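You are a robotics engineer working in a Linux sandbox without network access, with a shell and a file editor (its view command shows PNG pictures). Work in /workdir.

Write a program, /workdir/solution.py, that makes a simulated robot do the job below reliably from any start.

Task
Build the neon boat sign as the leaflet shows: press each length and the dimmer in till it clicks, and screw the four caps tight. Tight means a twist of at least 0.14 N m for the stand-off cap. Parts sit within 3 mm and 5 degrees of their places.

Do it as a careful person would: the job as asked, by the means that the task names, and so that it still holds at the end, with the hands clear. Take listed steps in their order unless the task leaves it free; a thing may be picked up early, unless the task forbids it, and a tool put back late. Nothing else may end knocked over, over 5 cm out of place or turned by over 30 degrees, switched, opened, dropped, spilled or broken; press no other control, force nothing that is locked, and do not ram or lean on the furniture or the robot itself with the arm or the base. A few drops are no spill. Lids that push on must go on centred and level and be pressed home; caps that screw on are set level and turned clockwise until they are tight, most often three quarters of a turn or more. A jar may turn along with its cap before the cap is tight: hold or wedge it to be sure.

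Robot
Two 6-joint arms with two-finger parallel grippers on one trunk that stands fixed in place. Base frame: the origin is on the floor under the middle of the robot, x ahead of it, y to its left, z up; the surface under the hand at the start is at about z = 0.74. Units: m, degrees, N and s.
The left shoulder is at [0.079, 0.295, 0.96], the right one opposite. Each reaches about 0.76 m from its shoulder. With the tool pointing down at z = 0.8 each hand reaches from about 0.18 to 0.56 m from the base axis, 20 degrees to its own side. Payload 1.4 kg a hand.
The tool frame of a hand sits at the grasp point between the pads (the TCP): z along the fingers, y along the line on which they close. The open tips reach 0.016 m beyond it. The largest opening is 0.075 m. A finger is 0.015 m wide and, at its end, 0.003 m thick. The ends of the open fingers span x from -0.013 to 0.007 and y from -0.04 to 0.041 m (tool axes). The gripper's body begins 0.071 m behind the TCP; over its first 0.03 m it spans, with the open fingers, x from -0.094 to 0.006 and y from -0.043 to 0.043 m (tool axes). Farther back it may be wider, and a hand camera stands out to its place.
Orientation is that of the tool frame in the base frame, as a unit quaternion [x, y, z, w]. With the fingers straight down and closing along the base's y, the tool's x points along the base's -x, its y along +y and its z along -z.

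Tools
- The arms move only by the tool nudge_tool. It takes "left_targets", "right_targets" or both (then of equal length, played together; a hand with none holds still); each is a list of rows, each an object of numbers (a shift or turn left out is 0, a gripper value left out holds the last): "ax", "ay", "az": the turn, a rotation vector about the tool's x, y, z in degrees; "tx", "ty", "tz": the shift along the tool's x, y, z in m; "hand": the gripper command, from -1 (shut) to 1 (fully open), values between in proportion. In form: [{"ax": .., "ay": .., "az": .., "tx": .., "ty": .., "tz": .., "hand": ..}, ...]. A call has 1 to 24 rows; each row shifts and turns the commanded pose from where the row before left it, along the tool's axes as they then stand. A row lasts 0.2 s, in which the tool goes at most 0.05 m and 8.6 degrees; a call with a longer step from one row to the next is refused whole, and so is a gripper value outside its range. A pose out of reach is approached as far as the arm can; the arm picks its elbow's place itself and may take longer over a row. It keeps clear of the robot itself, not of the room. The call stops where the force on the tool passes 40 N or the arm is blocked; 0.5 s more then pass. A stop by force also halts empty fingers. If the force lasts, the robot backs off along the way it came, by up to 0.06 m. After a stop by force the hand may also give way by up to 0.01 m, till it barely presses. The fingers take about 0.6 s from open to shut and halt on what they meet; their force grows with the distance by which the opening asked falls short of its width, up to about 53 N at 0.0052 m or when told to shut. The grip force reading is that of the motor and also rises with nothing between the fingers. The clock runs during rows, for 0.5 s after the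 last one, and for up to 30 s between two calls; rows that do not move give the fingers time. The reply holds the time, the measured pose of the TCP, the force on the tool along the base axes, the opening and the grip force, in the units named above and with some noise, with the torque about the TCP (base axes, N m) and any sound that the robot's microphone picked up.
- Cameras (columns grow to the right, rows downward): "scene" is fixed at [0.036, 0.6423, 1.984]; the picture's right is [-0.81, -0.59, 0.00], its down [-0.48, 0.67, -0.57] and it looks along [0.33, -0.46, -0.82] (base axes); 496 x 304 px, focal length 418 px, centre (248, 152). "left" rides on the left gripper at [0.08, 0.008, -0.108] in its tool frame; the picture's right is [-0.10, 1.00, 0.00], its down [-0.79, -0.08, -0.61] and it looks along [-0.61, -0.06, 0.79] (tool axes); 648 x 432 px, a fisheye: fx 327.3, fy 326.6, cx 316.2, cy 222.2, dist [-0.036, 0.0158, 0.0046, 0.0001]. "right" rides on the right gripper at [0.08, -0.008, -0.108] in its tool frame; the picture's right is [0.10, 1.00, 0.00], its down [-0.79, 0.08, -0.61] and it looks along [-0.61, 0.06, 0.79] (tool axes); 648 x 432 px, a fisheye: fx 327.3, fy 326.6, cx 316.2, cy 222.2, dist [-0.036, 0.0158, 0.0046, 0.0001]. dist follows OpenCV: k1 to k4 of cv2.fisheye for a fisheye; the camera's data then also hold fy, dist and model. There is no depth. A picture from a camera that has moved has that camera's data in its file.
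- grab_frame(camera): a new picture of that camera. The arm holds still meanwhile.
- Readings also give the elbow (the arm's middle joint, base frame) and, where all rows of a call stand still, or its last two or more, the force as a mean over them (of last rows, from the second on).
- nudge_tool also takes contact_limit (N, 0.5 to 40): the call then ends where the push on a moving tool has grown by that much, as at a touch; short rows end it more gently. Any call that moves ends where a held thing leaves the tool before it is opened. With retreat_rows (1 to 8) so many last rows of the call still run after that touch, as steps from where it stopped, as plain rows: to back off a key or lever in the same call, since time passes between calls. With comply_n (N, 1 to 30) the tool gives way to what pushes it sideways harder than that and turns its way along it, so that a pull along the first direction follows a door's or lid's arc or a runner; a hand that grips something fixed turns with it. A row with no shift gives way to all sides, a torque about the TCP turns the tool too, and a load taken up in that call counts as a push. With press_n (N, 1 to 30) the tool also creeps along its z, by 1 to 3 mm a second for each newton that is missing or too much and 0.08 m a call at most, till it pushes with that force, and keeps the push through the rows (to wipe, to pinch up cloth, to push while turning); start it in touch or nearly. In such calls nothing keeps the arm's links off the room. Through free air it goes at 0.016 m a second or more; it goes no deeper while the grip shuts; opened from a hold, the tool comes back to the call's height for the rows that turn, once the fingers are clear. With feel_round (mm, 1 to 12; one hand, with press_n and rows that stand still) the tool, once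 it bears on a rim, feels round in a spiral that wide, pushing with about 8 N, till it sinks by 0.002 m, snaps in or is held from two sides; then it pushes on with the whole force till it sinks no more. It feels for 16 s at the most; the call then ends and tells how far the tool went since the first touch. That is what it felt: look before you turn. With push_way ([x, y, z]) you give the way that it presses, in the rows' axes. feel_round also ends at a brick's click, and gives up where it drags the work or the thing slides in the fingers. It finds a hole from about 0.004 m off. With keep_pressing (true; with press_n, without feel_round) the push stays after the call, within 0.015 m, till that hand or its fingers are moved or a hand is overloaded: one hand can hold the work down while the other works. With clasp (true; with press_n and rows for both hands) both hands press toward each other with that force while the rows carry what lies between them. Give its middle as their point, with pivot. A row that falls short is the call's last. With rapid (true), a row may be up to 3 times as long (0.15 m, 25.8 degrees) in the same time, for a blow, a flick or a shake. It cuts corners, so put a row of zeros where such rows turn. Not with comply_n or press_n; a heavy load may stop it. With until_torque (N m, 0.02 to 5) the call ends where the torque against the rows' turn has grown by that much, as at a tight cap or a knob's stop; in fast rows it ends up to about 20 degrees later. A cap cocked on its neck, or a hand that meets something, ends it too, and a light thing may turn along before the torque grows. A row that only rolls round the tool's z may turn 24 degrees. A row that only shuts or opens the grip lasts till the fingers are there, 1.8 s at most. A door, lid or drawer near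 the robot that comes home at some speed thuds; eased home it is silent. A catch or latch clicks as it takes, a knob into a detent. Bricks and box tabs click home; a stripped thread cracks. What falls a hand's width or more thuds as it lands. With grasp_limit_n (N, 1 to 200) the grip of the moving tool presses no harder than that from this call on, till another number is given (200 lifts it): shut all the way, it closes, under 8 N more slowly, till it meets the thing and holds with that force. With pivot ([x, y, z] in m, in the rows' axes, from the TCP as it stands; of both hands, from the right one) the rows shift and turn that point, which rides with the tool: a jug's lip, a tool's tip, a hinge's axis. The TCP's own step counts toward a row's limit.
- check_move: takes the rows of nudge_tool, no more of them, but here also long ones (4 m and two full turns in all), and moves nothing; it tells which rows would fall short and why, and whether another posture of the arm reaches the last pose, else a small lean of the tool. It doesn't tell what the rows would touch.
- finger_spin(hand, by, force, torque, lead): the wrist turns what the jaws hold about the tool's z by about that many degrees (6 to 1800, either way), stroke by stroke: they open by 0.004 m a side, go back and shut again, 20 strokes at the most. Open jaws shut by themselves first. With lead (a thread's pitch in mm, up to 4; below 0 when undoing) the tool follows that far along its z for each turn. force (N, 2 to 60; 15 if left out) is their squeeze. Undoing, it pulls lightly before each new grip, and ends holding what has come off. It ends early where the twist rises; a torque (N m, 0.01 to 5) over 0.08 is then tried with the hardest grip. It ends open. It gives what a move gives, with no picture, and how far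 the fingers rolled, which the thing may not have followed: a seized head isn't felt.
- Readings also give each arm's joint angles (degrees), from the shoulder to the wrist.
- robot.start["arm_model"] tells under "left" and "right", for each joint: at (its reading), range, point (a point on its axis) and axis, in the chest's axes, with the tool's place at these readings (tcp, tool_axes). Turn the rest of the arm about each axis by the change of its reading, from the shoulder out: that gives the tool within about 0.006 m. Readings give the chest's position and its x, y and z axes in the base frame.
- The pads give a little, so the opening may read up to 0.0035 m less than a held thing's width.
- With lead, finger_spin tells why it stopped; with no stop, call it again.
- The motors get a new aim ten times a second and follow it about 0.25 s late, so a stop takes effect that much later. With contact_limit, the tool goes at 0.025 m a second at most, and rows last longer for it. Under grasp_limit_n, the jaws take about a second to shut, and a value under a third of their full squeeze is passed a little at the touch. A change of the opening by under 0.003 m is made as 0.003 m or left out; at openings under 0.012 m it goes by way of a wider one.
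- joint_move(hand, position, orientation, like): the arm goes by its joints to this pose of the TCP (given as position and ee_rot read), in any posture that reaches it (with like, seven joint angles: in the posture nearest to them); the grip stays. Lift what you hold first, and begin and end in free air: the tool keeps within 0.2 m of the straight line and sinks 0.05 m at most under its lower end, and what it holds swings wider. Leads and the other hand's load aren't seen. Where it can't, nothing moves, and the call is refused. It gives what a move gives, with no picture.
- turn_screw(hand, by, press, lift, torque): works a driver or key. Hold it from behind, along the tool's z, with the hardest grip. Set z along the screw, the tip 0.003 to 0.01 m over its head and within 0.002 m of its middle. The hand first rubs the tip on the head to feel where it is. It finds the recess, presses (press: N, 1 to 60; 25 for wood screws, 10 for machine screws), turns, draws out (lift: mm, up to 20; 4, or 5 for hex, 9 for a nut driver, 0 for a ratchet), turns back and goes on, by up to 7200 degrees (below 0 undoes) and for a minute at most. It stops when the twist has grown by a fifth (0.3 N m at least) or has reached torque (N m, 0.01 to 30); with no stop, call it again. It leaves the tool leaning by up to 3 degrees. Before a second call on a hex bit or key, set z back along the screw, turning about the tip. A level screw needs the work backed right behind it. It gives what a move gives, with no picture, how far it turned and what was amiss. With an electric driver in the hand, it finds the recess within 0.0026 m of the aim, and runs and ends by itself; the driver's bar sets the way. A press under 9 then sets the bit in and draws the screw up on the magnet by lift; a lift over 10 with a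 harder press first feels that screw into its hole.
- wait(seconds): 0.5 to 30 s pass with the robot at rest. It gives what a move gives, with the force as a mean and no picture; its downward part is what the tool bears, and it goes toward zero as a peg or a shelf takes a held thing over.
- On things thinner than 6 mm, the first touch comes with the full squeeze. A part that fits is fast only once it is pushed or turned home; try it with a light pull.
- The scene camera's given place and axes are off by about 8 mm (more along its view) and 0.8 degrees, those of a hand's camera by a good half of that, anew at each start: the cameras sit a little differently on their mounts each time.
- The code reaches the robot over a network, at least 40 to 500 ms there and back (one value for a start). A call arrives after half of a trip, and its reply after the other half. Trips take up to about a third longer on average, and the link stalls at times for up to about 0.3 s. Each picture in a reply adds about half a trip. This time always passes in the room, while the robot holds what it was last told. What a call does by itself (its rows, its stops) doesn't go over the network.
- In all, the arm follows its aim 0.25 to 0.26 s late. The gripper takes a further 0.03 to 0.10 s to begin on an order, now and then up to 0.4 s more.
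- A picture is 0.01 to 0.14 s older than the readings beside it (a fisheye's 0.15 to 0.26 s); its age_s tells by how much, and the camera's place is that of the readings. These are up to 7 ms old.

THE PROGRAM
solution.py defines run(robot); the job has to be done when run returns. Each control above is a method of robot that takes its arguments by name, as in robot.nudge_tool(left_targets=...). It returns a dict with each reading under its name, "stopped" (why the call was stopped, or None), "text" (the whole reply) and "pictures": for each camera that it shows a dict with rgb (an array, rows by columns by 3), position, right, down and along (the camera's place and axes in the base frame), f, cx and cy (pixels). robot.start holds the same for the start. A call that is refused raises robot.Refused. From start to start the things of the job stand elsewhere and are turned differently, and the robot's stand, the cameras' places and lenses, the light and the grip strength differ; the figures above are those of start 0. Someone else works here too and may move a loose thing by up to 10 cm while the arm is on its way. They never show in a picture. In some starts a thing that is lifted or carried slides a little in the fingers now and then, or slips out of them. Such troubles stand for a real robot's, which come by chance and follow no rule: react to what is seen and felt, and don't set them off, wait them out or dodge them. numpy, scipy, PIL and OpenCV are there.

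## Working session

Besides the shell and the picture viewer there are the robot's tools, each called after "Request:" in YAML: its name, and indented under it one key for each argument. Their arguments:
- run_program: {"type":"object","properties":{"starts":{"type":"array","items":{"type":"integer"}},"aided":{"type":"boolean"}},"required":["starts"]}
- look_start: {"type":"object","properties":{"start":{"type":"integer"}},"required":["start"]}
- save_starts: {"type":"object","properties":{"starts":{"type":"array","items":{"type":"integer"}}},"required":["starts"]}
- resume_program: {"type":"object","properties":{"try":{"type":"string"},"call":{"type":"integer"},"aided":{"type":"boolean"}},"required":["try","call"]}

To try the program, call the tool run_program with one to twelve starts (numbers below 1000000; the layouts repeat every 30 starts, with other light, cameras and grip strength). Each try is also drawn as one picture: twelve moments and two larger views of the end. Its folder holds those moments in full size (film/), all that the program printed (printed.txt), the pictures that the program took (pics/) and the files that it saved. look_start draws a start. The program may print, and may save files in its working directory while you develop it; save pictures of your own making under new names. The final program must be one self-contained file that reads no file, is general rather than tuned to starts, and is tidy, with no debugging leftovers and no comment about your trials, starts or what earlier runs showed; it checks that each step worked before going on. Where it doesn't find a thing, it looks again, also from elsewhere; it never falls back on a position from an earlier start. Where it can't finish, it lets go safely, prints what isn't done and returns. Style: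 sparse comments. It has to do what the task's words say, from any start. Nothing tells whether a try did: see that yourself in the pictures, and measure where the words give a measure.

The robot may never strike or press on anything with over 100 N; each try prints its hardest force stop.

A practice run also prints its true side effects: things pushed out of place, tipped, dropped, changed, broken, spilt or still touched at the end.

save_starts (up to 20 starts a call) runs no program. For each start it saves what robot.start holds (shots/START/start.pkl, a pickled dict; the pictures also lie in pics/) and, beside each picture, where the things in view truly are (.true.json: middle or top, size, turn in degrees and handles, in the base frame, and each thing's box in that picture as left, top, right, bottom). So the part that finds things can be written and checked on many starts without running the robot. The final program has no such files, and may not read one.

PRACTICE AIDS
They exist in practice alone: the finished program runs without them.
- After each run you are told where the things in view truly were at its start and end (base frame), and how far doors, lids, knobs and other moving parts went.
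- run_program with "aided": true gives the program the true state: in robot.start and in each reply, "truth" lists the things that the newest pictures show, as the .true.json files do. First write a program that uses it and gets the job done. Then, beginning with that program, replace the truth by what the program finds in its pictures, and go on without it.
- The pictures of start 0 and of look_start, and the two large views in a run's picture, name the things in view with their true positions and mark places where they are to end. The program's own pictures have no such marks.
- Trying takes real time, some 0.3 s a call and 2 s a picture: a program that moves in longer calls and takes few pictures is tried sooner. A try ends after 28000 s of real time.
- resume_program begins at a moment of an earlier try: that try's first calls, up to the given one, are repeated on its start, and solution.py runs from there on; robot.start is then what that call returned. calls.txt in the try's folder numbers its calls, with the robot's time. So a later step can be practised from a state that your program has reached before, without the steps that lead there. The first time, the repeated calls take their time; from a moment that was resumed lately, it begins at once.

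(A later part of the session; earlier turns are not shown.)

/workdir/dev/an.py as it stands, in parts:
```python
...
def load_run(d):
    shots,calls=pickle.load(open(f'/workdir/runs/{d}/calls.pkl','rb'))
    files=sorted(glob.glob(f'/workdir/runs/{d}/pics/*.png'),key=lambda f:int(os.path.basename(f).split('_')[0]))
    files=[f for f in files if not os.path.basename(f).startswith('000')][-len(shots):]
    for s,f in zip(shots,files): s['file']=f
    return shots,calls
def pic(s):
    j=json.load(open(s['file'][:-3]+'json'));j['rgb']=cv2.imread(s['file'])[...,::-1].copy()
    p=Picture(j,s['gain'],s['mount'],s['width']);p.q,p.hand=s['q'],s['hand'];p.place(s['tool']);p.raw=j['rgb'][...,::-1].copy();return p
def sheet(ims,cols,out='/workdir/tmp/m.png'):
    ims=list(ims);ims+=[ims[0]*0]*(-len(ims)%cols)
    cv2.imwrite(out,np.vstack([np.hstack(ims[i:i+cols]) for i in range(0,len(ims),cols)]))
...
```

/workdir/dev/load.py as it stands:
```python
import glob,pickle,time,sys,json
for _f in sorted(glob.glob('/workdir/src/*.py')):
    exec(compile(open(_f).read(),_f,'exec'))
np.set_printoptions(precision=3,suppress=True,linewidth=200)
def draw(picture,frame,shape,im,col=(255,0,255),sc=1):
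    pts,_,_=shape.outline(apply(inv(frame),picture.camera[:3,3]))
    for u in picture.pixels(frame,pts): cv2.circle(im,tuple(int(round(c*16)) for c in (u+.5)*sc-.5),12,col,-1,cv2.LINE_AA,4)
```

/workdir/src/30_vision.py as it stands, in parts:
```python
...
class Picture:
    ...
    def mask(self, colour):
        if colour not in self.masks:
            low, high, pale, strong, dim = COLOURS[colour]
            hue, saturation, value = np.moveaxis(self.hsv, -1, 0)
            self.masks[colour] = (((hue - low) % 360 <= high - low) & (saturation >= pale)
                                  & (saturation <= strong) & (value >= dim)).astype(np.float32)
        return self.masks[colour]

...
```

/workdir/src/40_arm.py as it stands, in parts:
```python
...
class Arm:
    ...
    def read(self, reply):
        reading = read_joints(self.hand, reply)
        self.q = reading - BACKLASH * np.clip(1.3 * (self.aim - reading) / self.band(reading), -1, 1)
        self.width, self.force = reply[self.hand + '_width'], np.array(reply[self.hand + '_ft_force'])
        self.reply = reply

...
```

```bash
cd /workdir; cat src/60_plan.py src/70_hands.py
```

```text
# ---------------------------------------------------------------- planning grasps

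PITCHES = (-30, -15, 0, 12, 24, 33, 41, 47, 52)
PAD = np.array([(x, 0, z) for x, z in grid(np.arange(-20, 6.5, 0.5), np.arange(0, 16.1, 0.5)) if x > -4.5 - 0.9 * (16 - z)]) * MM
GAP = 0.0045  # between an open finger and the part
HOVER = 0.04
DRAG = np.array([0, 0.026, -0.007])  # rolls a length from its side onto its foot


class Grasps:
    """Tool poses in a part's frame, before and after the fingers have squared it up, with openings and costs."""

    def __init__(self, shape, askew=False):
        rolls, skews = ((0, -10, 10, -20, 20), (0, -16, 16, -30, 30)) if askew else ((0,), (0,))
        if len(shape.line) == 1:
            sites, headings, skews = np.zeros((15, 3)), np.arange(0, 180, 12), (0,)
        else:
            line = resample(shape.line, 0.002)
            picks = np.unique(np.linspace(2, len(line) - 3, min(len(line) - 4, 25)).round().astype(int))
            sites, headings = line[picks], np.degrees(np.arctan2(*tangents(line)[picks, 1::-1].T))
        tips = (0.0025, 0.009) if 0.015 < shape.radius < 0.032 and not askew else (0.0025,)
        site, about, pitch, roll, skew, tip = grid(range(len(sites)), (0, 180), PITCHES, rolls, skews, tips).T
        self.sites, headings, slant = sites[site.astype(int)], headings[site.astype(int)], np.sin(np.radians(abs(roll)))
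        self.opening = (shape.width + 0.011 * np.sin(np.radians(abs(skew)))) / np.cos(np.radians(skew)) + 2 * GAP
        tip = np.maximum(tip, 0.0012 + ((self.opening - shape.width) / 2 + 0.0027) * slant)
        middles = {}
        for angle in PITCHES:
            pad = PAD @ (turn(1, -angle) @ DOWN).T
            middles[angle] = pad[pad[:, 2] < pad[:, 2].min() + 0.0065, 0].mean(), pad[:, 2].min()
        ahead, lowest = np.array([middles[angle] for angle in pitch]).T
        rise = (tip + shape.width / 2 * slant - 0.007) / np.cos(np.radians(roll)) - lowest
        centre = pose(turn(2, headings), self.sites + 0.007 * UP)
        hand = pose(turn(2, about)) @ pose(turn(1, -pitch) @ DOWN, np.c_[-ahead, 0 * rise, rise])
        self.tools, self.squared = centre @ pose(turn(2, skew) @ turn(0, roll)) @ hand, centre @ hand
        off_centre = norm(self.sites - shape.line.mean(0))
        self.cost = (((pitch - 5) / 38) ** 2 + 2 * (pitch > 50) + (tip > 0.008) + (skew / 14) ** 2 + (roll / 9) ** 2
                     + (off_centre / 0.06) ** 2 + grip_flaws(shape, self.sites))


def grip_flaws(shape, sites):
    """Costs for gripping in a tight bend or at the very end."""
    if len(shape.line) == 1:
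        return 0
    line = resample(shape.line, 0.002)
    near = norm(sites[:, None] - line) < 0.008
    along = tangents(line)
    bend = np.array([angle_between(along[n][0], along[n][-1]) for n in near])
    return (bend / 40) ** 2 + 0.25 * (8 - near.sum(1)).clip(0) ** 1.5


grasps_for = functools.cache(Grasps)


@functools.cache
def touches_for(shape):
    """Poses in which the shut fingertips lie on a length's upper side, near its foot, and leave it room to roll."""
    heading, pitch, along = grid(np.arange(0, 360, 15), PITCHES, (-0.3, 0, 0.3)).T
    rot = turn(2, heading) @ turn(1, -pitch) @ DOWN
    points = apply(pose(rot), fingers(0))
    flat, early, late = (points @ turn(0, -angle)[:, 2] for angle in (0, 20, 60))
    rows, corner = np.arange(len(rot)), early.argmin(1)
    clear = (flat.min(1) > flat[rows, corner] - 0.001) & (late.min(1) > late[rows, corner] - 0.001)
    tools = pose(rot, along[:, None] * shape.line[-1] + (0, 0.0035, 0.012) - points[rows, corner])
    return tools[clear], (((pitch - 5) / 38) ** 2 + 2 * abs(along))[clear]


def strain(arm, tools, lift=HOVER):
    """A cost for joints near their limits, at the poses or above them; infinite out of reach."""
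    cost = 0
    for q in (arm.sagged_joints(tools), arm.sagged_joints(shifted(tools, lift * UP))):
        margin = np.nan_to_num(np.minimum(q - LOW, HIGH - q), nan=-1)
        near = np.sum((1 - margin / (12, 12, 22, 12, 12, 12)).clip(0) ** 2, -1)
        cost = np.maximum(cost, np.where(margin.min(-1) > 3, 4 * near + (q[..., 5] / 130) ** 2, np.inf))
    return cost


def clearances(relief, arm, tools, openings, wanted):
    """The hand's clearance at the wanted poses, each with its opening."""
    room = np.full(wanted.shape, -1.0)
    openings = np.broadcast_to(openings, wanted.shape)
    for opening in np.unique(openings[wanted]):
        chosen = wanted & (openings == opening)
        room[chosen] = relief.clearance(arm, tools[chosen], opening)
    return room


def rate(relief, arm, tools, openings):
    cost = strain(arm, tools)
    return np.where(clearances(relief, arm, tools, openings, np.isfinite(cost)) > 0.0005, cost, np.inf)


def rate_seats(bench, relief, arm, place, holds):
    """For tool poses in the part's frame: the cost of seating it, the part's pose there, and how far short of home it stays."""
    shape = place.shape
    yaw, lean = grid(shape.turns, (0, -5, 5, -10, 10, -15, 15) if shape.on_side else (0,)).T
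    seats = bench.board @ place.seat @ pose(turn(2, yaw) @ turn(0, lean), np.outer(0.006 * np.sin(np.radians(abs(lean))), UP))
    tools = seats @ holds[:, None]
    cost = strain(arm, tools) + 0.8 * (lean != 0) + (lean / 9) ** 2
    room = np.minimum(*(clearances(relief, arm, tools, shape.width + gap, np.isfinite(cost)) for gap in (0, 0.006)))
    short = (0.0008 - room).clip(0)
    cost = np.where(short < 0.0075, cost + 1.5 * (short > 0), np.inf)
    best = cost.argmin(1)
    rows = np.arange(len(holds))
    return cost[rows, best], seats[best], short[rows, best]


def longest_stroke(relief, arm, seat, hold):
    """A cap's poses along the longest clockwise turn that the hand can give it from this grip."""
    caps = seat @ pose(turn(2, -np.arange(0, 720, 7.5)))
    free = rate(relief, arm, caps @ hold, 0.032) < 3
    return caps[max(np.split(np.arange(len(free)), np.flatnonzero(~free)), key=len)[1:]]


def lever(place, sites):
    """How far a grip lies from the line between the clips."""
    return norm(sites[:, None, :2] - np.linspace(place.clips[0], place.clips[-1], 7)[2:-2]).min(1)


def diverse(cost, grasps, count):
    """Indices of cheap grasps that differ from one another."""
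    chosen, cost = [], cost.copy()
    while len(chosen) < count and np.isfinite(cost.min()):
        chosen.append(cost.argmin())
        alike = np.einsum('ij,nij->n', grasps.tools[chosen[-1], :3, :3], grasps.tools[:, :3, :3]) > 2.9
        cost[alike] += 1.5
        cost[chosen[-1]] = np.inf
    return chosen


def set_down(shape, hold):
    """The tool's pose, from a spot on the table, at which the held part or a finger meets the table."""
    points = np.r_[shape.points, apply(hold, fingers(shape.width + 0.003))]
    return shifted(hold, -points[:, 2].min() * UP)


class Move:
    """What an arm is to do with a loose part: 'seat' it, 'roll' it onto its foot, or 'carry' it to a spot on the table."""

    def __init__(self, kind, cost, arm, thing, hold, squared=None, opening=0, spot=None):
        self.kind, self.cost, self.arm, self.thing = kind, cost, arm, thing
        self.hold, self.squared, self.opening, self.spot = hold, squared, opening, spot


def cheapest(moves):
    return min((move for move in moves if move and np.isfinite(move.cost)), key=lambda move: move.cost, default=None)


class Planner:
    """Plans the next move that brings a loose part to its place."""

    def __init__(self, bench, arms, thing, place):
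        self.bench, self.arms, self.thing, self.place = bench, arms, thing, place
        self.relief, self.emptied = Relief(bench), Relief(bench, thing)
        self.final = grasps_for(place.shape)
        self.seat_costs = {arm: self.final.cost + self.seating(arm) for arm in arms}

    def seating(self, arm):
        if self.place.shape.name == 'cap':
            seat, holds = self.bench.board @ self.place.seat, self.final.tools[:len(PITCHES)]
            steps = np.array([len(longest_stroke(self.relief, arm, seat, hold)) for hold in holds])
            return np.resize(np.where(steps > 4, 20 / np.maximum(steps, 1), np.inf), len(self.final.cost))
        cost = rate_seats(self.bench, self.relief, arm, self.place, self.final.tools)[0]
        return cost + (lever(self.place, self.final.sites) / 0.025) ** 2

    def best(self):
        if self.thing.shape is not self.place.shape:
            return cheapest(map(self.roll, self.arms)) or self.carry(False)
        direct = cheapest(map(self.direct, self.arms))
        if direct and direct.cost < min(cost.min() for cost in self.seat_costs.values()) + 3.5:
            return direct
        return cheapest([direct, self.carry(True)]) or self.carry(False)

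    def direct(self, arm):
        cost = rate(self.relief, arm, self.thing.pose @ self.final.tools, self.final.opening) + self.seat_costs[arm]
        best = cost.argmin()
        return Move('seat', cost[best], arm, self.thing, self.final.tools[best], self.final.squared[best], self.final.opening[best])

    def roll(self, arm):
        shape, lies = self.thing.shape, self.thing.pose
        swept = apply(lies, shape.line[:, None] + np.outer(np.arange(0, 0.026, 0.004), (0, 1, 0)))
        if self.emptied.room_below(self.emptied.fine, swept.reshape(-1, 3)) < -0.002 or not self.bench.is_on_table(swept):
            return None
        holds, cost = touches_for(shape)
        cost = cost + np.max([rate(self.emptied, arm, lies @ shifted(holds, t * DRAG), 0) for t in (0, 0.5, 1, 1.2)], 0)
        return Move('roll', cost.min(), arm, self.thing, holds[cost.argmin()])

    def carry(self, last):
        """A move on the table: the last one before seating, or else one toward a handier spot."""
        shape, (spots, crowded) = self.thing.shape, self.bench.free_spots(self.thing.shape, self.thing)
        finals = [(arm, i) for arm in self.arms for i in diverse(self.seat_costs[arm], self.final, 4)]
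        if not finals or not len(spots):
            return None
        if last:
            after = np.array([self.seat_costs[arm][i] + strain(arm, spots @ self.final.tools[i]) for arm, i in finals])
        else:
            root = arm_root(min(finals, key=lambda f: self.seat_costs[f[0]][f[1]])[0].hand)
            after = (abs(norm(spots[:, :2, 3] - root[:2]) - 0.36)[None] / 0.05) ** 1.5
        worth = after.min(0) + crowded + 2 * norm(spots[:, :2, 3] - self.thing.pose[:2, 3])
        order = np.argsort(worth)[:np.isfinite(worth).sum()]
        spots, worth, follow = spots[order], worth[order], after.argmin(0)[order]
        grasps, options = grasps_for(shape, True), []
        for arm in self.arms:
            picks = grasps.cost + rate(self.relief, arm, self.thing.pose @ grasps.tools, grasps.opening)
            for index in diverse(picks, grasps, 4):
                hold = set_down(shape, grasps.squared[index])
                cost = picks[index] + worth + strain(arm, spots @ hold)
                options += [(cost[s], arm, index, hold, s) for s in np.argsort(cost)[:150] if np.isfinite(cost[s])]
        for cost, arm, index, hold, s in sorted(options, key=lambda o: o[0]):
            checks = [(arm, hold)] + [(a, self.final.tools[i]) for a, i in finals[follow[s]:follow[s] + last]]
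            if all(self.emptied.clearance(a, shifted(spots[s] @ h, MM * UP), shape.width + 0.01) > 0 for a, h in checks):
                return Move('carry', cost + 2.5, arm, self.thing, grasps.tools[index], grasps.squared[index],
                            grasps.opening[index], spots[s])
        return None
# ---------------------------------------------------------------- getting about and looking

HOME = np.array([0.0, 5, 5, 75, 0, 0])
GAZE = unit(np.array([0, -0.2, 1]))  # toward the free part of a hand's picture
VIEW_ANGLES = grid(np.arange(-90, 91, 15), np.arange(-30, 46, 7.5), np.arange(-24, 25, 12))


class Cell:
    """Both arms at the bench."""

    def __init__(self, robot):
        self.robot, self.arms = robot, {hand: Arm(robot, hand) for hand in SIDE}
        self.calibration = Calibration(self.arms)
        self.bench = Bench(self.calibration)
        self.busy, self.held, self.grasp, self.first_grasp = self.arms['left'], None, None, None

    def load(self, tools):
        return apply(tools @ inv(self.grasp), self.held.shape.points[::7])

    def route(self, arm, goal):
        """A joint path that keeps the hand and its load off the things on the table."""
        def room(q):
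            tools = arm.tool_at(q)
            below = relief.clearance(arm, tools, arm.width)
            return np.minimum(below, relief.room_below(relief.fine, self.load(tools))) if self.held else below

        relief = Relief(self.bench)
        ends = np.array([arm.q, goal])
        first, last = np.minimum(room(ends) - 0.004, 0.03)
        for drawn in sorted(grid(*[(0, 0.2, 0.5, 1)] * 2), key=sum):
            path = np.r_[ends[:1], ends + drawn[:, None] * (HOME - ends) * (0, 1, 1, 1, 1, 0), ends[1:]]
            legs = [room(np.linspace(a, b, int(abs(b - a).max() / 2) + 2)).min() for a, b in zip(path, path[1:])]
            if legs[0] > first and legs[1] > min(max(first, last) + 0.03 * drawn.any(), 0.03) and legs[2] > last:
                break
        return [b for a, b in zip(path, path[1:]) if abs(b - a).max() > 0.01] or [goal]

    def travel(self, arm, tools, opening=None):
        """Goes to the first of the poses and on through the others, with the other arm out of the way."""
        goals = arm.joints(np.array(tools))
        if np.isnan(goals).any():
            raise Trouble('a pose is out of reach')
        self.busy = arm
        for other in self.arms.values():
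            if other.adrift:
                other.jump(other.q)
            parked = HOME + (60 * SIDE[other.hand], 0, 0, 0, 0, 0)
            if other is not arm and abs(other.q - parked).max() > 5:
                other.glide(self.route(other, parked))
        arm.glide([*self.route(arm, goals[0]), *goals[1:]], opening)

    def view(self, arm, point, distance, wish=(0, -10, 0), room=0.04):
        """Takes a picture of a point, with the tool's heading, pitch and roll near those wished for."""
        point = np.array(point, float)
        away = point - arm_root(arm.hand)
        heading, pitch, roll = VIEW_ANGLES.T
        rot = turn(2, np.degrees(np.arctan2(away[1], away[0])) + heading) @ turn(1, -pitch) @ turn(0, roll) @ DOWN @ arm.mount[:3, :3]
        tools = pose(rot, point - distance * rot @ GAZE) @ inv(arm.mount)
        cost = strain(arm, tools, 0) + norm((VIEW_ANGLES - wish) / (45, 20, 20)) ** 2
        cost[clearances(Relief(self.bench), arm, tools, WIDE_OPEN, np.isfinite(cost)) < room] = np.inf
        if not np.isfinite(cost.min()):
            return None
        self.travel(arm, [tools[cost.argmin()]], WIDE_OPEN)
        return arm.look()

    def nearest_arm(self, point):
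        return self.arms['left' if point[1] > 0 else 'right']

    def survey(self):
        """Looks over the table, and calibrates each camera on its fingers and each arm on the board."""
        pictures = []
        for arm in self.arms.values():
            side = SIDE[arm.hand]
            spots = ((0.36, 0.55), (0.6, 0.55), (0.6, 0.27), (0.33, 0.25), (0.3, 0), (0.47, 0))
            own = [p for p in (self.view(arm, (x, side * y, TABLE_Z), 0.37) for x, y in spots) if p]
            self.find_mount(arm, own)
            self.calibrate(arm, own)
            pictures += own
        for picture in pictures:
            picture.place(self.arms[picture.hand].tool_at(picture.q))
            self.bench.note(picture)

    def find_mount(self, arm, pictures):
        for count in (4, 2, 1):
            greenest = sorted(pictures, key=lambda p: -p.mask('table')[200:340].mean())[:count]
            mount = fit_mount(arm.hand, greenest)
            if mount is not None:
                arm.mount = mount
                for picture in pictures:
                    picture.set_mount(mount)
                    picture.place(picture.tool)
                return
        raise Trouble('the %s camera does not show the fingers' % arm.hand)

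    def add_board_view(self, picture):
        """Finds the board near where it is expected, or else anywhere."""
        picture.place(self.arms[picture.hand].tool_at(picture.q))
        fit = self.calibration.views and find_board_near(picture, self.bench.places, [self.bench.board])
        fit = fit or search_board(picture, self.bench.places)
        if fit:
            self.calibration.add(picture, fit)
        return bool(fit)

    def calibrate(self, arm, pictures):
        side = SIDE[arm.hand]
        if not sum(self.add_board_view(p) for p in pictures[:-4:-1]):
            for x, y, heading in grid((0.45, 0.38, 0.52), (-0.05, -0.18, 0.08), (0, 40)):
                picture = self.view(arm, (x, y, TABLE_Z), 0.34, (side * heading, -10, 0))
                if picture and self.add_board_view(picture):
                    break
            else:
                raise Trouble('the board is nowhere to be seen')
        wishes = (((0, 0), (-50, 0, 0)), ((0.05, 0.05), (0, 25, 20)), ((0.03, -0.07), (0, 20, -20)),
                  ((-0.06, -0.04), (50, -10, 0)), ((-0.05, 0.07), (0, -15, 0)), ((0.02, 0.08), (70, 5, 0)))
        for (x, y), wish in wishes:
            picture = self.view(arm, self.bench.board[:3, 3] + (x, side * y, 0), 0.22, wish)
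            if picture:
                self.add_board_view(picture)
```

```bash
cd /workdir; cat src/80_work.py src/90_job.py
```

```text
# ---------------------------------------------------------------- picking and placing

GRIP_FORCE = 45
PRESSES = (12, 15, 18, 21, 24, 27, 30, 33, 36, 36)
ENTRY = 0.007  # how far over its seat a part meets the clips' lead-ins
IN_GRIP = (0.0012, 0.0008, 0.0012, 1.5, 1.5, 2.5)
SLID = (0.006, 0.004, 0.006, 10, 10, 5)


def way_out(tool):
    """Upward along the plane of the pads."""
    closing = tool[:3, 1]
    return unit(UP - closing * closing[2])


def key_points(place):
    """Where a part has to go in: at its ends and its clips."""
    return np.r_[place.shape.line[[0, -1]], np.c_[place.clips, np.zeros(len(place.clips))]]


class Worker(Cell):
    def widest_opening(self, arm, tool, least):
        relief = Relief(self.bench)
        room = relief.clearance(arm, tool, least)
        for extra in (0.012, 0.008, 0.004):
            if all(relief.clearance(arm, tool, least + e) >= min(room, 0.001) for e in np.arange(0.002, extra + 0.003, 0.002)):
                return least + extra
        return least

    def spot_again(self, thing, picture):
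        """Brings a part's pose up to date; gives its fit in each way that it may rest."""
        ways = fit_resting(picture, thing.shape, thing.pose, (16, 10, 6, 4, 3))
        shape, fit = likeliest(ways[:2] if thing.foot_known else ways)
        log('  spot',picture.number,thing.shape.name,fit.count,'%.2f'%fit.share,'sd %.1f'%(1000*np.sqrt(np.trace(fit.covariance[:2,:2]))),[round(f.misfit*f.visible,1) for _,f in ways],untwist(inv(thing.pose)@fit.pose)*S6) #dbg
        if fit.share < 0.7 or np.sqrt(np.trace(fit.covariance[:2, :2])) > 0.005:
            thing.foot_known = False
            self.bench.note(picture)
            raise Trouble('the %s does not lie where it was seen' % shape.name)
        if shape is not thing.shape:
            thing.shape, thing.pose, thing.foot_known = shape, on_table(fit.pose), False
            raise Trouble('the %s rests on another side than it seemed to' % shape.name)
        own = ways[shape is not shape.upright][1]
        thing.pose, thing.distance = on_table(own.pose), norm(own.pose[:3, 3] - picture.camera[:3, 3])
        return ways

    def find_foot(self, thing):
        """Looks at a length on its side from two corners, to tell its foot from its rounded top."""
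        middle, odds = thing.pose[:3, 3], 0
        arm = self.nearest_arm(middle)
        away = middle - arm_root(arm.hand)
        across = (yaw_of(thing.pose) - np.degrees(np.arctan2(away[1], away[0])) + 45) % 90
        for heading in (across, across - 90):
            picture = self.view(arm, middle, 0.13 + thing.shape.radius, (heading, 12, 0), 0.02)
            if picture:
                _, (_, left), (_, right) = self.spot_again(thing, picture)
                odds += right.misfit * right.visible - left.misfit * left.visible
            if abs(odds) > 25:
                break
        log('  FOOT odds %.1f'%odds,yaw_of(thing.pose)+180*(odds<0),true_of(self.robot,thing.shape.name)) #dbg
        thing.pose, thing.foot_known = thing.pose @ pose(turn(2, 180 * (odds < 0))), True

    def approach(self, move):
        """Brings the hand to just over a part, by two pictures; gives the part's pose as this arm sees it."""
        arm, thing = move.arm, move.thing
        tool = thing.pose @ move.hold
        overlooks = np.r_[tool @ pose(None, np.outer((0.09, 0.07, 0.05), -UP)), [shifted(tool, HOVER * UP)]]
        self.travel(arm, [overlooks[np.isfinite(strain(arm, overlooks, 0)).argmax()]], WIDE_OPEN)
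        planned = thing.pose
        lies = self.spot_again(thing, arm.look())[thing.shape is not thing.shape.upright][1].pose
        if thing.shape.name == 'cap':
            lies = pose(planned[:3, :3], lies[:3, 3])
        if norm(apply(planned, thing.shape.line) - apply(thing.pose, thing.shape.line)).max() > 0.012:
            raise Trouble('the %s has moved' % thing.shape.name)
        tool = lies @ move.hold
        opening = move.opening and self.widest_opening(arm, on_table(lies) @ move.hold, move.opening)
        way = way_out(tool)
        arm.glide(arm.joints(np.array([shifted(tool, 0.04 * way), arm.near(tool, 0.02 * way)])), opening)
        fit = fit_shape(arm.look(), thing.shape, lies, (0.003, 0.003, 0.0015, 0.3, 0.3, 2), (8, 5, 3))
        log('  close',fit.count,'%.2f'%fit.share,untwist(inv(lies)@fit.pose)*S6,'open',opening,'z %.1f'%(1000*(fit.pose[2,3]-TABLE_Z))) #dbg
        if fit.share < 0.55:
            raise Trouble('the %s has moved' % thing.shape.name)
        return fit.pose

    def roll_over(self, move):
        """Draws the shut fingertips across a length on its side, which tips it onto its foot."""
        arm, thing = move.arm, move.thing
        lies = self.approach(move)
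        touch = lies @ move.hold
        above = arm.raised(touch, 0.006)
        arm.settle(above, arm.aiming_weights([apply(arm.tool, (0, 0, 0.016))]), 2)
        arm.sink_to(touch, 0.005)
        log('  touch miss',apply(inv(lies),arm.tool[:3,3])*1000-move.hold[:3,3]*1000,'F',arm.force) #dbg
        ending = shifted(touch, lies[:3, :3] @ DRAG)
        arm.glide(arm.joints(blend(shifted(touch, -0.004 * UP), ending, 6)))
        log('  drag miss',apply(inv(lies),arm.tool[:3,3])*1000-move.hold[:3,3]*1000,'F',arm.force) #dbg
        arm.look() #dbg
        arm.glide(arm.joints(np.array([shifted(ending, lies[:3, 1] * 0.004 + 0.02 * UP), shifted(ending, HOVER * UP)])))
        self.bench.remove(thing)
        self.bench.things.append(Thing(thing.shape.upright, thing.pose @ pose(None, (0, 0.012, 0))))

    def take(self, move):
        arm, thing = move.arm, move.thing
        lies = self.approach(move)
        tool = lies @ move.hold
        arm.ease(tool)
        arm.settle(tool, tries=3)
        log('  grip miss',arm.miss(tool)*S6) #dbg
        along_pads = untwist(inv(tool) @ arm.tool) * (1, 0, 1, 0, 1, 0)
        self.grasp = self.first_grasp = move.squared @ twist(along_pads)
        arm.grip(0, grasp_limit_n=GRIP_FORCE)
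        if not self.fills_grip(arm, thing.shape):
            raise Trouble('the fingers have missed the %s' % thing.shape.name)
        self.bench.remove(thing)
        self.held = thing
        arm.glide(arm.joints(np.array([shifted(arm.tool, HOVER * UP)])))
        self.check_hold(arm, arm.look())

    def fills_grip(self, arm, shape):
        return max(shape.width - 0.011, 0.003) < arm.width < shape.width + 0.004

    def check_hold(self, arm, picture):
        """Finds how the part sits in the fingers; gives its pose and its shape as squashed by them."""
        def attempt(scale, spreads, reaches):
            shape = held.squashed(self.grasp, scale)
            return fit_shape(picture, shape, arm.tool @ inv(self.first_grasp), spreads, reaches,
                             apply(self.grasp, (0, 0, 0.012)), arm.tool @ inv(self.grasp)), shape

        def doubt(attempted):
            return 4 * attempted[0].misfit * attempted[0].visible + attempted[0].surprise

        held = self.held.shape
        if not self.fills_grip(arm, held):
            raise Trouble('the %s has slipped out' % held.name)
        squash = (arm.width + 0.0008) / held.width
        scales = (1, 0.96, 0.92) if squash > 0.85 else squash + np.array([0, -0.04, 0.04])
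        best = min((attempt(s, IN_GRIP, r) for s in scales for r in ((4, 3, 3), (10, 6, 4, 3, 3))), key=doubt)
        slid = min((attempt(s, SLID, (18, 14, 10, 6, 4, 3, 3)) for s in scales), key=doubt)
        log('  hold',picture.number,'w %.1f'%(arm.width*1000),best[0].count,'%.2f'%best[0].share,'doubt %.0f %.0f'%(doubt(best),doubt(slid)),untwist(self.first_grasp@inv(arm.tool)@best[0].pose)*S6) #dbg
        if doubt(slid) < doubt(best) - 20:
            log('  SLID',untwist(self.first_grasp@inv(arm.tool)@slid[0].pose)*S6) #dbg
            best, self.first_grasp = slid, inv(slid[0].pose) @ arm.tool
        self.grasp = inv(best[0].pose) @ arm.tool
        return best[0].pose, best[1]

    def let_go(self, arm, opening):
        """Opens the fingers and draws them off the part."""
        self.held = None
        arm.grip(opening)
        tool, way = arm.tool, way_out(arm.tool)
        arm.ease(shifted(tool, 0.008 * way))
        arm.glide(arm.joints(np.array([shifted(tool, 0.016 * way), shifted(tool, 0.016 * way + 0.026 * UP)])))

    def put(self, arm, spot):
        thing = self.held
        tool = spot @ set_down(thing.shape, self.grasp)
        self.travel(arm, [shifted(tool, HOVER * UP), arm.near(tool, 0.016 * UP)])
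        self.check_hold(arm, arm.look())
        tool = spot @ set_down(thing.shape, self.grasp)
        arm.ease(shifted(tool, -0.006 * UP))
        log('  put miss',arm.miss(tool)*S6,'F',arm.force) #dbg
        if arm.miss(tool)[2] < -0.008:
            raise Trouble('something is in the way of the %s' % thing.shape.name)
        thing.pose, thing.distance = on_table(arm.tool @ inv(self.grasp)), 0.6
        self.bench.things.append(thing)
        self.let_go(arm, thing.shape.width + 0.012)

    def set_aside(self, arm):
        """Puts what the hand holds on a free spot of the table."""
        shape = self.held.shape
        spots, crowded = self.bench.free_spots(shape)
        tools = spots @ set_down(shape, self.grasp)
        cost = crowded + strain(arm, tools) + 3 * norm(tools[:, :3, 3] - arm.tool[:3, 3])
        best = np.argsort(cost)[:min(np.isfinite(cost).sum(), 300)]
        best = best[Relief(self.bench).clearance(arm, shifted(tools[best], 0.004 * UP), shape.width + 0.012) > 0]
        if not len(best):
            raise Trouble('there is no room for the %s' % shape.name)
        self.put(arm, spots[best[0]])

    def sight(self, arm, board):
        """Finds the held part and the board in one picture; gives the board's pose as this arm sees it."""
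        picture = arm.look()
        held = [self.check_hold(arm, picture)] if self.held else []
        fit = fit_board(picture, self.bench.places, board, (0.004, 0.004, 0.003, 1, 1, 1), (8, 5, 3, 3), held)
        log('  board',fit.count,'%.2f'%fit.share,untwist(inv(board)@fit.pose)*S6,'sd',np.sqrt(np.diag(fit.covariance))[:3]*1000) #dbg
        if fit.share < 0.5:
            raise Trouble('the board is not where it was')
        return fit.pose

    def hover(self, arm, board, seat):
        """The pose from which the shoulder lowers the held part into the lead-ins, just clear of the clips."""
        entry = shifted(board @ seat @ self.grasp, ENTRY * UP)
        lowest = apply(inv(board) @ arm.raised(entry, 0.01) @ inv(self.grasp), self.held.shape.points)[:, 2].min()
        return arm.raised(entry, 0.01 + CLIP_HEIGHT + 0.005 - lowest)

    def bring_over(self, arm, place):
        """Brings the held part over its place; gives the board's pose, and the part's pose on the board."""
        cost, seats, _ = rate_seats(self.bench, Relief(self.bench), arm, place, self.grasp[None])
        if not np.isfinite(cost[0]):
            raise Trouble('the %s cannot be seated from this grip' % place.shape.name)
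        board = self.bench.board
        seat = inv(board) @ seats[0]
        tool = seats[0] @ self.grasp
        self.travel(arm, [shifted(tool, HOVER * UP), arm.raised(shifted(tool, ENTRY * UP), 0.016)])
        return self.sight(arm, board), seat

    def lower_in(self, arm, place, board, seat):
        """Lowers the held part between its clips; gives the board's pose, and whether the part went in."""
        weights = arm.aiming_weights(apply(arm.tool @ inv(self.grasp), key_points(place)))
        arm.settle(self.hover(arm, board, seat), weights, 2.5, 2)
        board = self.sight(arm, board)
        arm.settle(self.hover(arm, board, seat), weights, 1.5, 5)
        log('  hover miss',arm.miss(self.hover(arm, board, seat))*S6,'worst %.1f'%abs(weights@arm.miss(self.hover(arm, board, seat))).max()) #dbg
        arm.sink_to(board @ seat @ self.grasp, -0.003)
        log('  down miss',arm.miss(board @ seat @ self.grasp)*S6,'F',arm.force) #dbg
        board = self.sight(arm, board)
        off = apply(inv(board @ seat) @ arm.tool @ inv(self.grasp), key_points(place)) - key_points(place)
        log('  off',off.T.ravel()*1000,true_of(self.robot,place.shape.name)) #dbg
        return board, off[:, 2].mean() < 0.007 and norm(off[:, :2]).max() < 0.003

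    def press(self, arm, point):
        """Presses harder and harder till the click, then eases off; tells whether it came."""
        rest = arm.aim
        for force in PRESSES:
            if 'snap' in arm.sound:
                break
            try:
                arm.push(point, force)
            except Trouble:
                break
        arm.jump(rest)
        return 'snap' in arm.sound

    def is_wrong_twin(self, arm, place):
        """A curved length fills the grip again only over the place that it was bent for."""
        return place.shape.name in ('wave', 'gull') and arm.width < 0.009

    def seat(self, arm, places):
        arm.sound, place = '', places[0]
        board, seat = self.bring_over(arm, place)
        for _ in range(4):
            board, inside = self.lower_in(arm, place, board, seat)
            if self.is_wrong_twin(arm, place) and len(places) > 1:
                log('  WRONG TWIN') #dbg
                self.held.misfits.append(place)
                arm.sink_to(arm.tool, -0.014)
                return self.seat(arm, places[1:])
            clicked = inside and self.press(arm, apply(arm.tool, (0, 0, 0.01)))
            if inside: log('  PRESSED',place.shape.name,clicked) #dbg
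            if clicked:
                place.state = 'seated'
                self.let_go(arm, self.widest_opening(arm, arm.tool, place.shape.width + 0.006))
                self.sight(arm, board)
                log('  end',true_of(self.robot,place.shape.name),self.robot.time) #dbg
                return
            arm.sink_to(self.hover(arm, board, seat), 0)
        raise Trouble('the %s does not go into its place' % place.shape.name)
# ---------------------------------------------------------------- the job

class Job(Worker):
    def choices(self, places):
        """Pairs of a loose part and a place for it, the closest first."""
        pairs = [(thing, place) for thing in self.bench.things for place in places
                 if thing.shape.upright is place.shape and place not in thing.misfits]
        return sorted(pairs, key=lambda pair: norm(pair[0].pose[:3, 3] - (self.bench.board @ pair[1].seat)[:3, 3]))

    def search(self, places):
        """Looks for a part all over the table."""
        for x, y in grid((0.3, 0.48, 0.66), (-0.62, -0.44, -0.26, 0.26, 0.44, 0.62)):
            picture = self.view(self.nearest_arm((x, y)), (x, y, TABLE_Z), 0.27)
            if picture:
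                self.bench.note(picture)
            if self.choices(places):
                return
        raise Trouble('the %s is nowhere to be seen' % places[0].shape.name)

    def advance(self, places):
        """One move toward filling one of these like places."""
        if not self.choices(places):
            self.search(places)
        thing, place = self.choices(places)[0]
        if thing.shape is not place.shape and not thing.foot_known:
            self.find_foot(thing)
        move = Planner(self.bench, list(self.arms.values()), thing, place).best()
        if not move:
            raise Trouble('there is no way to take the %s' % place.shape.name)
        log('MOVE',place.shape.name,move.arm.hand,'cost %.1f'%move.cost,move.kind,None if move.spot is None else move.spot[:2,3],'from',move.thing.pose[:2,3],'hold',move.hold[:3,3]*1000,'tilt %.0f'%angle_between(move.hold[:3,2],-UP),'t',self.robot.time,'call',self.robot.count) #dbg
        if move.kind == 'roll':
            return self.roll_over(move)
        self.take(move)
        if move.kind == 'carry':
            return self.put(move.arm, move.spot)
        self.seat(move.arm, [place] + [p for p in places if p is not place and p not in thing.misfits])

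    def recover(self):
        arm = self.busy
        if self.held and self.fills_grip(arm, self.held.shape):
            arm.sink_to(arm.tool, -0.02)
            self.set_aside(arm)
        elif Relief(self.bench).clearance(arm, arm.tool, arm.width) < 0.015:
            self.let_go(arm, max(arm.width, 0.025))
        self.held = None

    def fill(self, places, tries=8):
        for _ in range(tries * len(places)):
            empty = [place for place in places if place.state == 'empty']
            if not empty:
                return
            try:
                self.advance(empty)
            except Trouble as trouble:
                log('TROUBLE',trouble) #dbg
                self.recover()
```

```bash
cd /workdir; cat dev/harness.py dev/x8.py dev/build.py dev/brief.sh
```

```text
import pickle,os,time,traceback,re
np.set_printoptions(precision=2,suppress=True,linewidth=200)
LOG=open('log.txt','w');SHOTS=[];CALLS=[]
S6=np.array([1000,1000,1000,57.3,57.3,57.3])
def log(*a): print(*a,file=LOG,flush=True)
class Spy:
    def __init__(s,robot,count=0): s._r=robot;s.start=robot.start;s.Refused=robot.Refused;s.count=count;s.truth=robot.start.get('truth');s.time=robot.start.get('time_s',0)
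    def __getattr__(s,name):
        f=getattr(s._r,name)
        def call(**k):
            try: r=f(**k)
            except s.Refused as e: log('  REFUSED',name,str(e)[:300]);raise
            s.count+=1;s.time=r.get('time_s',s.time)
            if r.get('pictures'): s.truth=r.get('truth')
            CALLS.append((s.count,name,k,{a:b for a,b in r.items() if a not in('pictures','truth')}))
            extra=[l for l in r['text'].splitlines() if not re.match(r'(time_s|left_|right_|chest|right joints|left joints|stops so far)',l)]
            if extra and name!='grab_frame': log('  #%d %s: %s'%(s.count,name,' | '.join(extra)[:400]))
            return r
        return call
_look=Arm.look
def look(arm):
    p=_look(arm);p.number=len(SHOTS)
    SHOTS.append(dict(call=arm.robot.count,hand=arm.hand,q=p.q,tool=p.tool,mount=p.mount,gain=arm.gain,width=arm.width,truth=arm.robot.truth,force=arm.force));return p
Arm.look=look
class _P(pickle.Pickler):
    def persistent_id(s,o):
        if isinstance(o,Spy): return 'robot'
        if isinstance(o,type) and globals().get(o.__name__) is o and o.__module__==Arm.__module__: return 'class '+o.__name__
def checkpoint(w,tag,*more):
    with open('ck_%s.pkl'%tag,'wb') as f: _P(f).dump((w.robot.count,w,more))
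    log('checkpoint',tag,'call',w.robot.count,'t',w.robot.time)
def restore(robot,path):
    spy=Spy(robot) if robot else None
    class U(pickle.Unpickler):
        def persistent_load(s,i): return spy if i=='robot' else globals()[i[6:]]
    count,w,more=U(open(path,'rb')).load()
    if spy: spy.count=count
    return (w,*more)
def true_of(robot,name):
    t=robot.truth;t=t['things'] if isinstance(t,dict) else t or []
    return [(x['centre'],x['yaw'],x.get('tilt')) for x in t if name in x['name']]
def guarded(f):
    def run(robot):
        pickle.dump({k:v for k,v in robot.start.items() if k!='pictures'},open('start.pkl','wb'))
        try: f(robot)
        except Exception: s=traceback.format_exc();log(s);print(s[-600:])
        finally: pickle.dump((SHOTS,CALLS),open('calls.pkl','wb'))
    return run
MODES={.3394:'b',.2646:'d',.295:'c',.3433:'c'}
class Enough(Exception): pass
_adv=Job.advance
def advance(job,places):
    job.troubles=open('log.txt').read().count('TROUBLE')
    if job.robot.time>job.limit or job.troubles>6: raise Enough
    checkpoint(job,'c%d'%job.robot.count)
    _adv(job,places)
Job.advance=advance
def groups(job):
    out={}
    for p in job.bench.places: out.setdefault(p.shape,[]).append(p)
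    return list(out.values())
def cap_truth(job):
    t=job.robot.truth;t=t['things'] if isinstance(t,dict) else t or []
    return [(x['centre'],x['yaw'],x.get('tilt'),x.get('size')) for x in t if 'cap' in x['name']]
def cap_trial(job,place,forces):
    thing,_=job.choices([place])[0]
    move=Planner(job.bench,list(job.arms.values()),thing,place).best();arm=move.arm
    log('MOVE cap',arm.hand,move.kind,move.cost,thing.pose[:2,3],(job.bench.board@place.seat)[:2,3],'t',job.robot.time,'call',job.robot.count)
    job.take(move);log('  w',arm.width)
    board=job.bench.board;relief=Relief(job.bench)
    caps=inv(board)@longest_stroke(relief,arm,board@place.seat,move.squared);seat=caps[0];log('  stroke',len(caps)*7.5)
    tool=board@seat@job.grasp
    job.travel(arm,[shifted(tool,HOVER*UP),arm.raised(shifted(tool,ENTRY*UP),.016)])
    board=job.sight(arm,board);arm.sound=''
    board,inside=job.lower_in(arm,place,board,seat);log('  truth',cap_truth(job),arm.sound.count('heard'))
    checkpoint(job,'cap%d'%job.robot.count,board,caps,place)
    for n,force in enumerate(forces):
        arm.grip(0,grasp_limit_n=force)
        rest=apply(inv(board@place.seat)@arm.tool@inv(job.grasp),(0,0,0))
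        for i in range(0,len(caps)-1,5):
            z=apply(inv(board@place.seat)@arm.tool@inv(job.grasp),(0,0,0))[2]
            tools=shifted(board@caps[i+1:i+6]@job.grasp,(z-.003)*UP)
            arm.glide(arm.joints(tools));arm.look()
            log('  turn',n,force,i,len(SHOTS)-1,'at',apply(inv(board@place.seat)@arm.tool@inv(job.grasp),(0,0,0))*1000,'lead',arm.aim-arm.q,'F',arm.force,'M',arm.reply[arm.hand+'_moment'],'w %.1f'%(arm.width*1000),cap_truth(job))
        z=apply(inv(board@place.seat)@arm.tool@inv(job.grasp),(0,0,0))[2]
        arm.grip(.034);arm.look();log('  open',len(SHOTS)-1,cap_truth(job))
        if n<len(forces)-1:
            tools=shifted(board@caps[::-1]@job.grasp,(z+.001)*UP)
            arm.glide(arm.joints(tools));arm.settle(tools[-1],tries=3);log('  back',arm.miss(tools[-1])*S6)
    place.state='seated';job.let_go(arm,.034);arm.look();log('  end',len(SHOTS)-1,cap_truth(job))
@guarded
def run(robot):
    key=round(robot.start['left_position'][0],4);log('key',key)
    robot=Spy(robot);job=Job(robot);job.survey();checkpoint(job,'survey');job.limit=480
    log([(t.shape.name,t.pose[:2,3].round(3).tolist()) for t in job.bench.things])
    G=groups(job);mode=MODES.get(key,'a')
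    if mode=='c':
        pairs=job.choices(G[-1]);near=min(G[-1],key=lambda p:norm((job.bench.board@p.seat)[:2,3]-(.3,-.3)))
        cap_trial(job,near,(12,12,12,12,20,30,50))
        return
    order={'a':range(12),'b':(2,11,12,10,4,7,8),'d':(7,5,6,4,8,9,12)}[mode]
    try:
        for i in order: job.fill(G[i],5)
    except Enough: pass
import sys,glob
s='\n\n'.join(open(f).read().rstrip()+'\n' for f in sorted(glob.glob('/workdir/src/*.py')))
if not sys.argv[1:]: s=''.join(l for l in s.splitlines(True) if not l.rstrip().endswith('#dbg'))
for f in sys.argv[1:]: s+='\n\n'+open(f).read()
open('/workdir/solution.py','w').write(s);compile(s,'s','exec');print(len(s.splitlines()),'lines')
for f in "$@"; do echo -n "$f: "; grep -E "MOVE|TROUBLE|PRESSED|  off |Error|TWIN|SLID|push" $f/log.txt | sed 's/long gleam/lgleam/;s/short gleam/sgleam/;s/deck line/deck/' | awk '/MOVE/{printf "; %s %s%s%s",$2,substr($3,1,1),$5,($6=="seat"?"":($6=="roll"?"R":"M"));next}/  off /{printf ".";next}/ push /{f=$2;next}/TWIN/{printf "T";next}/SLID/{printf "~";next}/PRESSED/{printf ($3=="True"?" OK%s":" NOSNAP%s"),f;next}{printf " [%s]",$0}'; echo; done
```

```bash
cd /workdir; cat dev/an.py tmp/v.py; sh dev/brief.sh runs/016_*; ls runs/016_start6 runs/016_start6/pics | head -40; nproc
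```

```text
exec(open('/workdir/dev/load.py').read())
import os
_src=open('/workdir/dev/harness.py').read().replace("open('log.txt','w')","sys.stdout");exec(_src)
def load_run(d):
    shots,calls=pickle.load(open(f'/workdir/runs/{d}/calls.pkl','rb'))
    files=sorted(glob.glob(f'/workdir/runs/{d}/pics/*.png'),key=lambda f:int(os.path.basename(f).split('_')[0]))
    files=[f for f in files if not os.path.basename(f).startswith('000')][-len(shots):]
    for s,f in zip(shots,files): s['file']=f
    return shots,calls
def pic(s):
    j=json.load(open(s['file'][:-3]+'json'));j['rgb']=cv2.imread(s['file'])[...,::-1].copy()
    p=Picture(j,s['gain'],s['mount'],s['width']);p.q,p.hand=s['q'],s['hand'];p.place(s['tool']);p.raw=j['rgb'][...,::-1].copy();return p
def sheet(ims,cols,out='/workdir/tmp/m.png'):
    ims=list(ims);ims+=[ims[0]*0]*(-len(ims)%cols)
    cv2.imwrite(out,np.vstack([np.hstack(ims[i:i+cols]) for i in range(0,len(ims),cols)]))
def crop(p,solids=(),box=(190,450,32,312),sc=1.3,text=''):
    im=cv2.resize(p.raw,None,fx=sc,fy=sc,interpolation=cv2.INTER_CUBIC)
    for i,(f,s) in enumerate(solids): draw(p,f,s,im,[(255,0,255),(0,255,255),(0,0,255)][i%3],sc)
    x0,x1,y0,y1=(int(v*sc) for v in box);im=im[y0:y1,x0:x1][::-1,::-1].copy()
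    cv2.putText(im,text,(4,14),0,.5,(0,255,255),1);return im
exec(open('/workdir/dev/an.py').read())
d=sys.argv[1];shots,calls=load_run(d)
ims=[]
for n in map(int,sys.argv[2:]):
    im=cv2.imread(shots[n]['file'])[20:340,130:520][::-1,::-1].copy();cv2.putText(im,str(n),(4,14),0,.5,(0,255,255),1);ims.append(im)
sheet(ims,3)
runs/016_start0: ; wave r0.6.T~.... [TROUBLE the wave does not go into its place]; wave r0.4. OK30; wave r5.8M~; wave r0.5. OK21; hull l0.2. OK12; deck l0.9R; deck l0.6 [TROUBLE the move was stopped: stopped in row 1 (left hand): the held thing left the tool; the commanded pose is now the measured one]; deck l0.6 [TROUBLE the deck does not lie where it was seen]; deck l3.6. OK12; mast l0.8. NOSNAP36~..~. [TROUBLE the mast does not go into its place]
runs/016_start2: ; cap r0.643157488749543M
runs/016_start3: ; horizon r0.0R; horizon r0.5. OK15; jib l3.7~~. NOSNAP15. NOSNAP15.. NOSNAP15 [TROUBLE the jib does not go into its place]; jib r1.4~~. OK18; mainsail r0.7. OK33; pennant l0.0R; pennant r2.3 [TROUBLE the pennant does not lie where it was seen]; pennant r2.3 [TROUBLE the pennant does not lie where it was seen]; pennant r2.3 [TROUBLE the pennant does not lie where it was seen]; pennant r2.3 [TROUBLE the pennant does not lie where it was seen]; sun r1.0 [TROUBLE the fingers have missed the sun]; sun r1.0 [TROUBLE the fingers have missed the sun]
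runs/016_start4:  [TROUBLE the deck does not lie where it was seen] [TROUBLE the deck does not lie where it was seen] [TROUBLE the deck does not lie where it was seen]; deck l0.3R; deck l0.6 [TROUBLE the deck rests on another side than it seemed to]; gull r1.7 [TROUBLE the move was stopped: stopped in row 3 (right hand): the held thing left the tool; the commanded pose is now the measured one]; gull r1.6~.... [TROUBLE the gull does not go into its place]; gull r1.5 [TROUBLE the move was stopped: stopped in row 3 (right hand): the held thing left the tool; the commanded pose is now the measured one]
runs/016_start6: 
runs/016_start6:
calls.pkl
calls.txt
film
film.png
log.txt
pics
printed.txt
solution.py
start.pkl

runs/016_start6/pics:
000_left.json
000_left.png
000_right.json
000_right.png
000_scene.json
000_scene.png
006_left.json
006_left.png
008_left.json
008_left.png
011_left.json
011_left.png
013_left.json
013_left.png
016_left.json
016_left.png
018_left.json
018_left.png
021_left.json
021_left.png
023_left.json
023_left.png
026_left.json
026_left.png
028_left.json
028_left.png
031_left.json
031_left.png
2
```

View /workdir/start0/pics/000_scene.png

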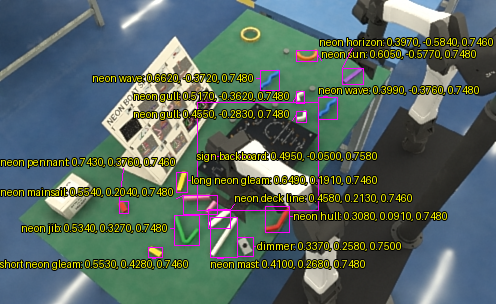

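```bash
cd /workdir; cat runs/016_start6/log.txt | head -30; cat > tmp/t1.py <<'E'
exec(open('/workdir/dev/an.py').read())
shots,calls=load_run('016_start6');print(len(shots))
R=[s for s in shots if s['hand']=='right']
ims=[cv2.resize(cv2.imread(s['file']),None,fx=.7,fy=.7) for s in R]
sheet(ims,3)
for s in R:
    p=pic(s);print(s['gain'],s['width'],p.mask('table')[200:340].mean(), np.median(p.hsv[200:260,280:360].reshape(-1,3),0))
E
python3 tmp/t1.py
```

```text
key 0.3433
Traceback (most recent call last):
  File "solution.py", line 1801, in run
    try: f(robot)
         ~^^^^^^^
  File "solution.py", line 1852, in run
    robot=Spy(robot);job=Job(robot);job.survey();checkpoint(job,'survey');job.limit=480
                                    ~~~~~~~~~~^^
  File "solution.py", line 1396, in survey
    self.find_mount(arm, own)
    ~~~~~~~~~~~~~~~^^^^^^^^^^
  File "solution.py", line 1413, in find_mount
    raise Trouble('the %s camera does not show the fingers' % arm.hand)
<run_path>.Trouble: the right camera does not show the fingers

18
[0.81 0.84 0.84] 0.0749 0.22944224 [148.52   0.41 140.04]
[0.78 0.81 0.8 ] 0.0749 0.16224647 [148.77   0.42 142.71]
[0.9  0.94 0.94] 0.0749 0.24843474 [147.83   0.4  126.9 ]
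[0.99 1.02 1.02] 0.0749 0.3571649 [148.34   0.41 123.63]
[0.95 0.97 0.97] 0.0749 0.10952381 [218.72   0.13  49.44]
[0.84 0.9  0.89] 0.0749 0.25090387 [194.85   0.08  60.78]
```

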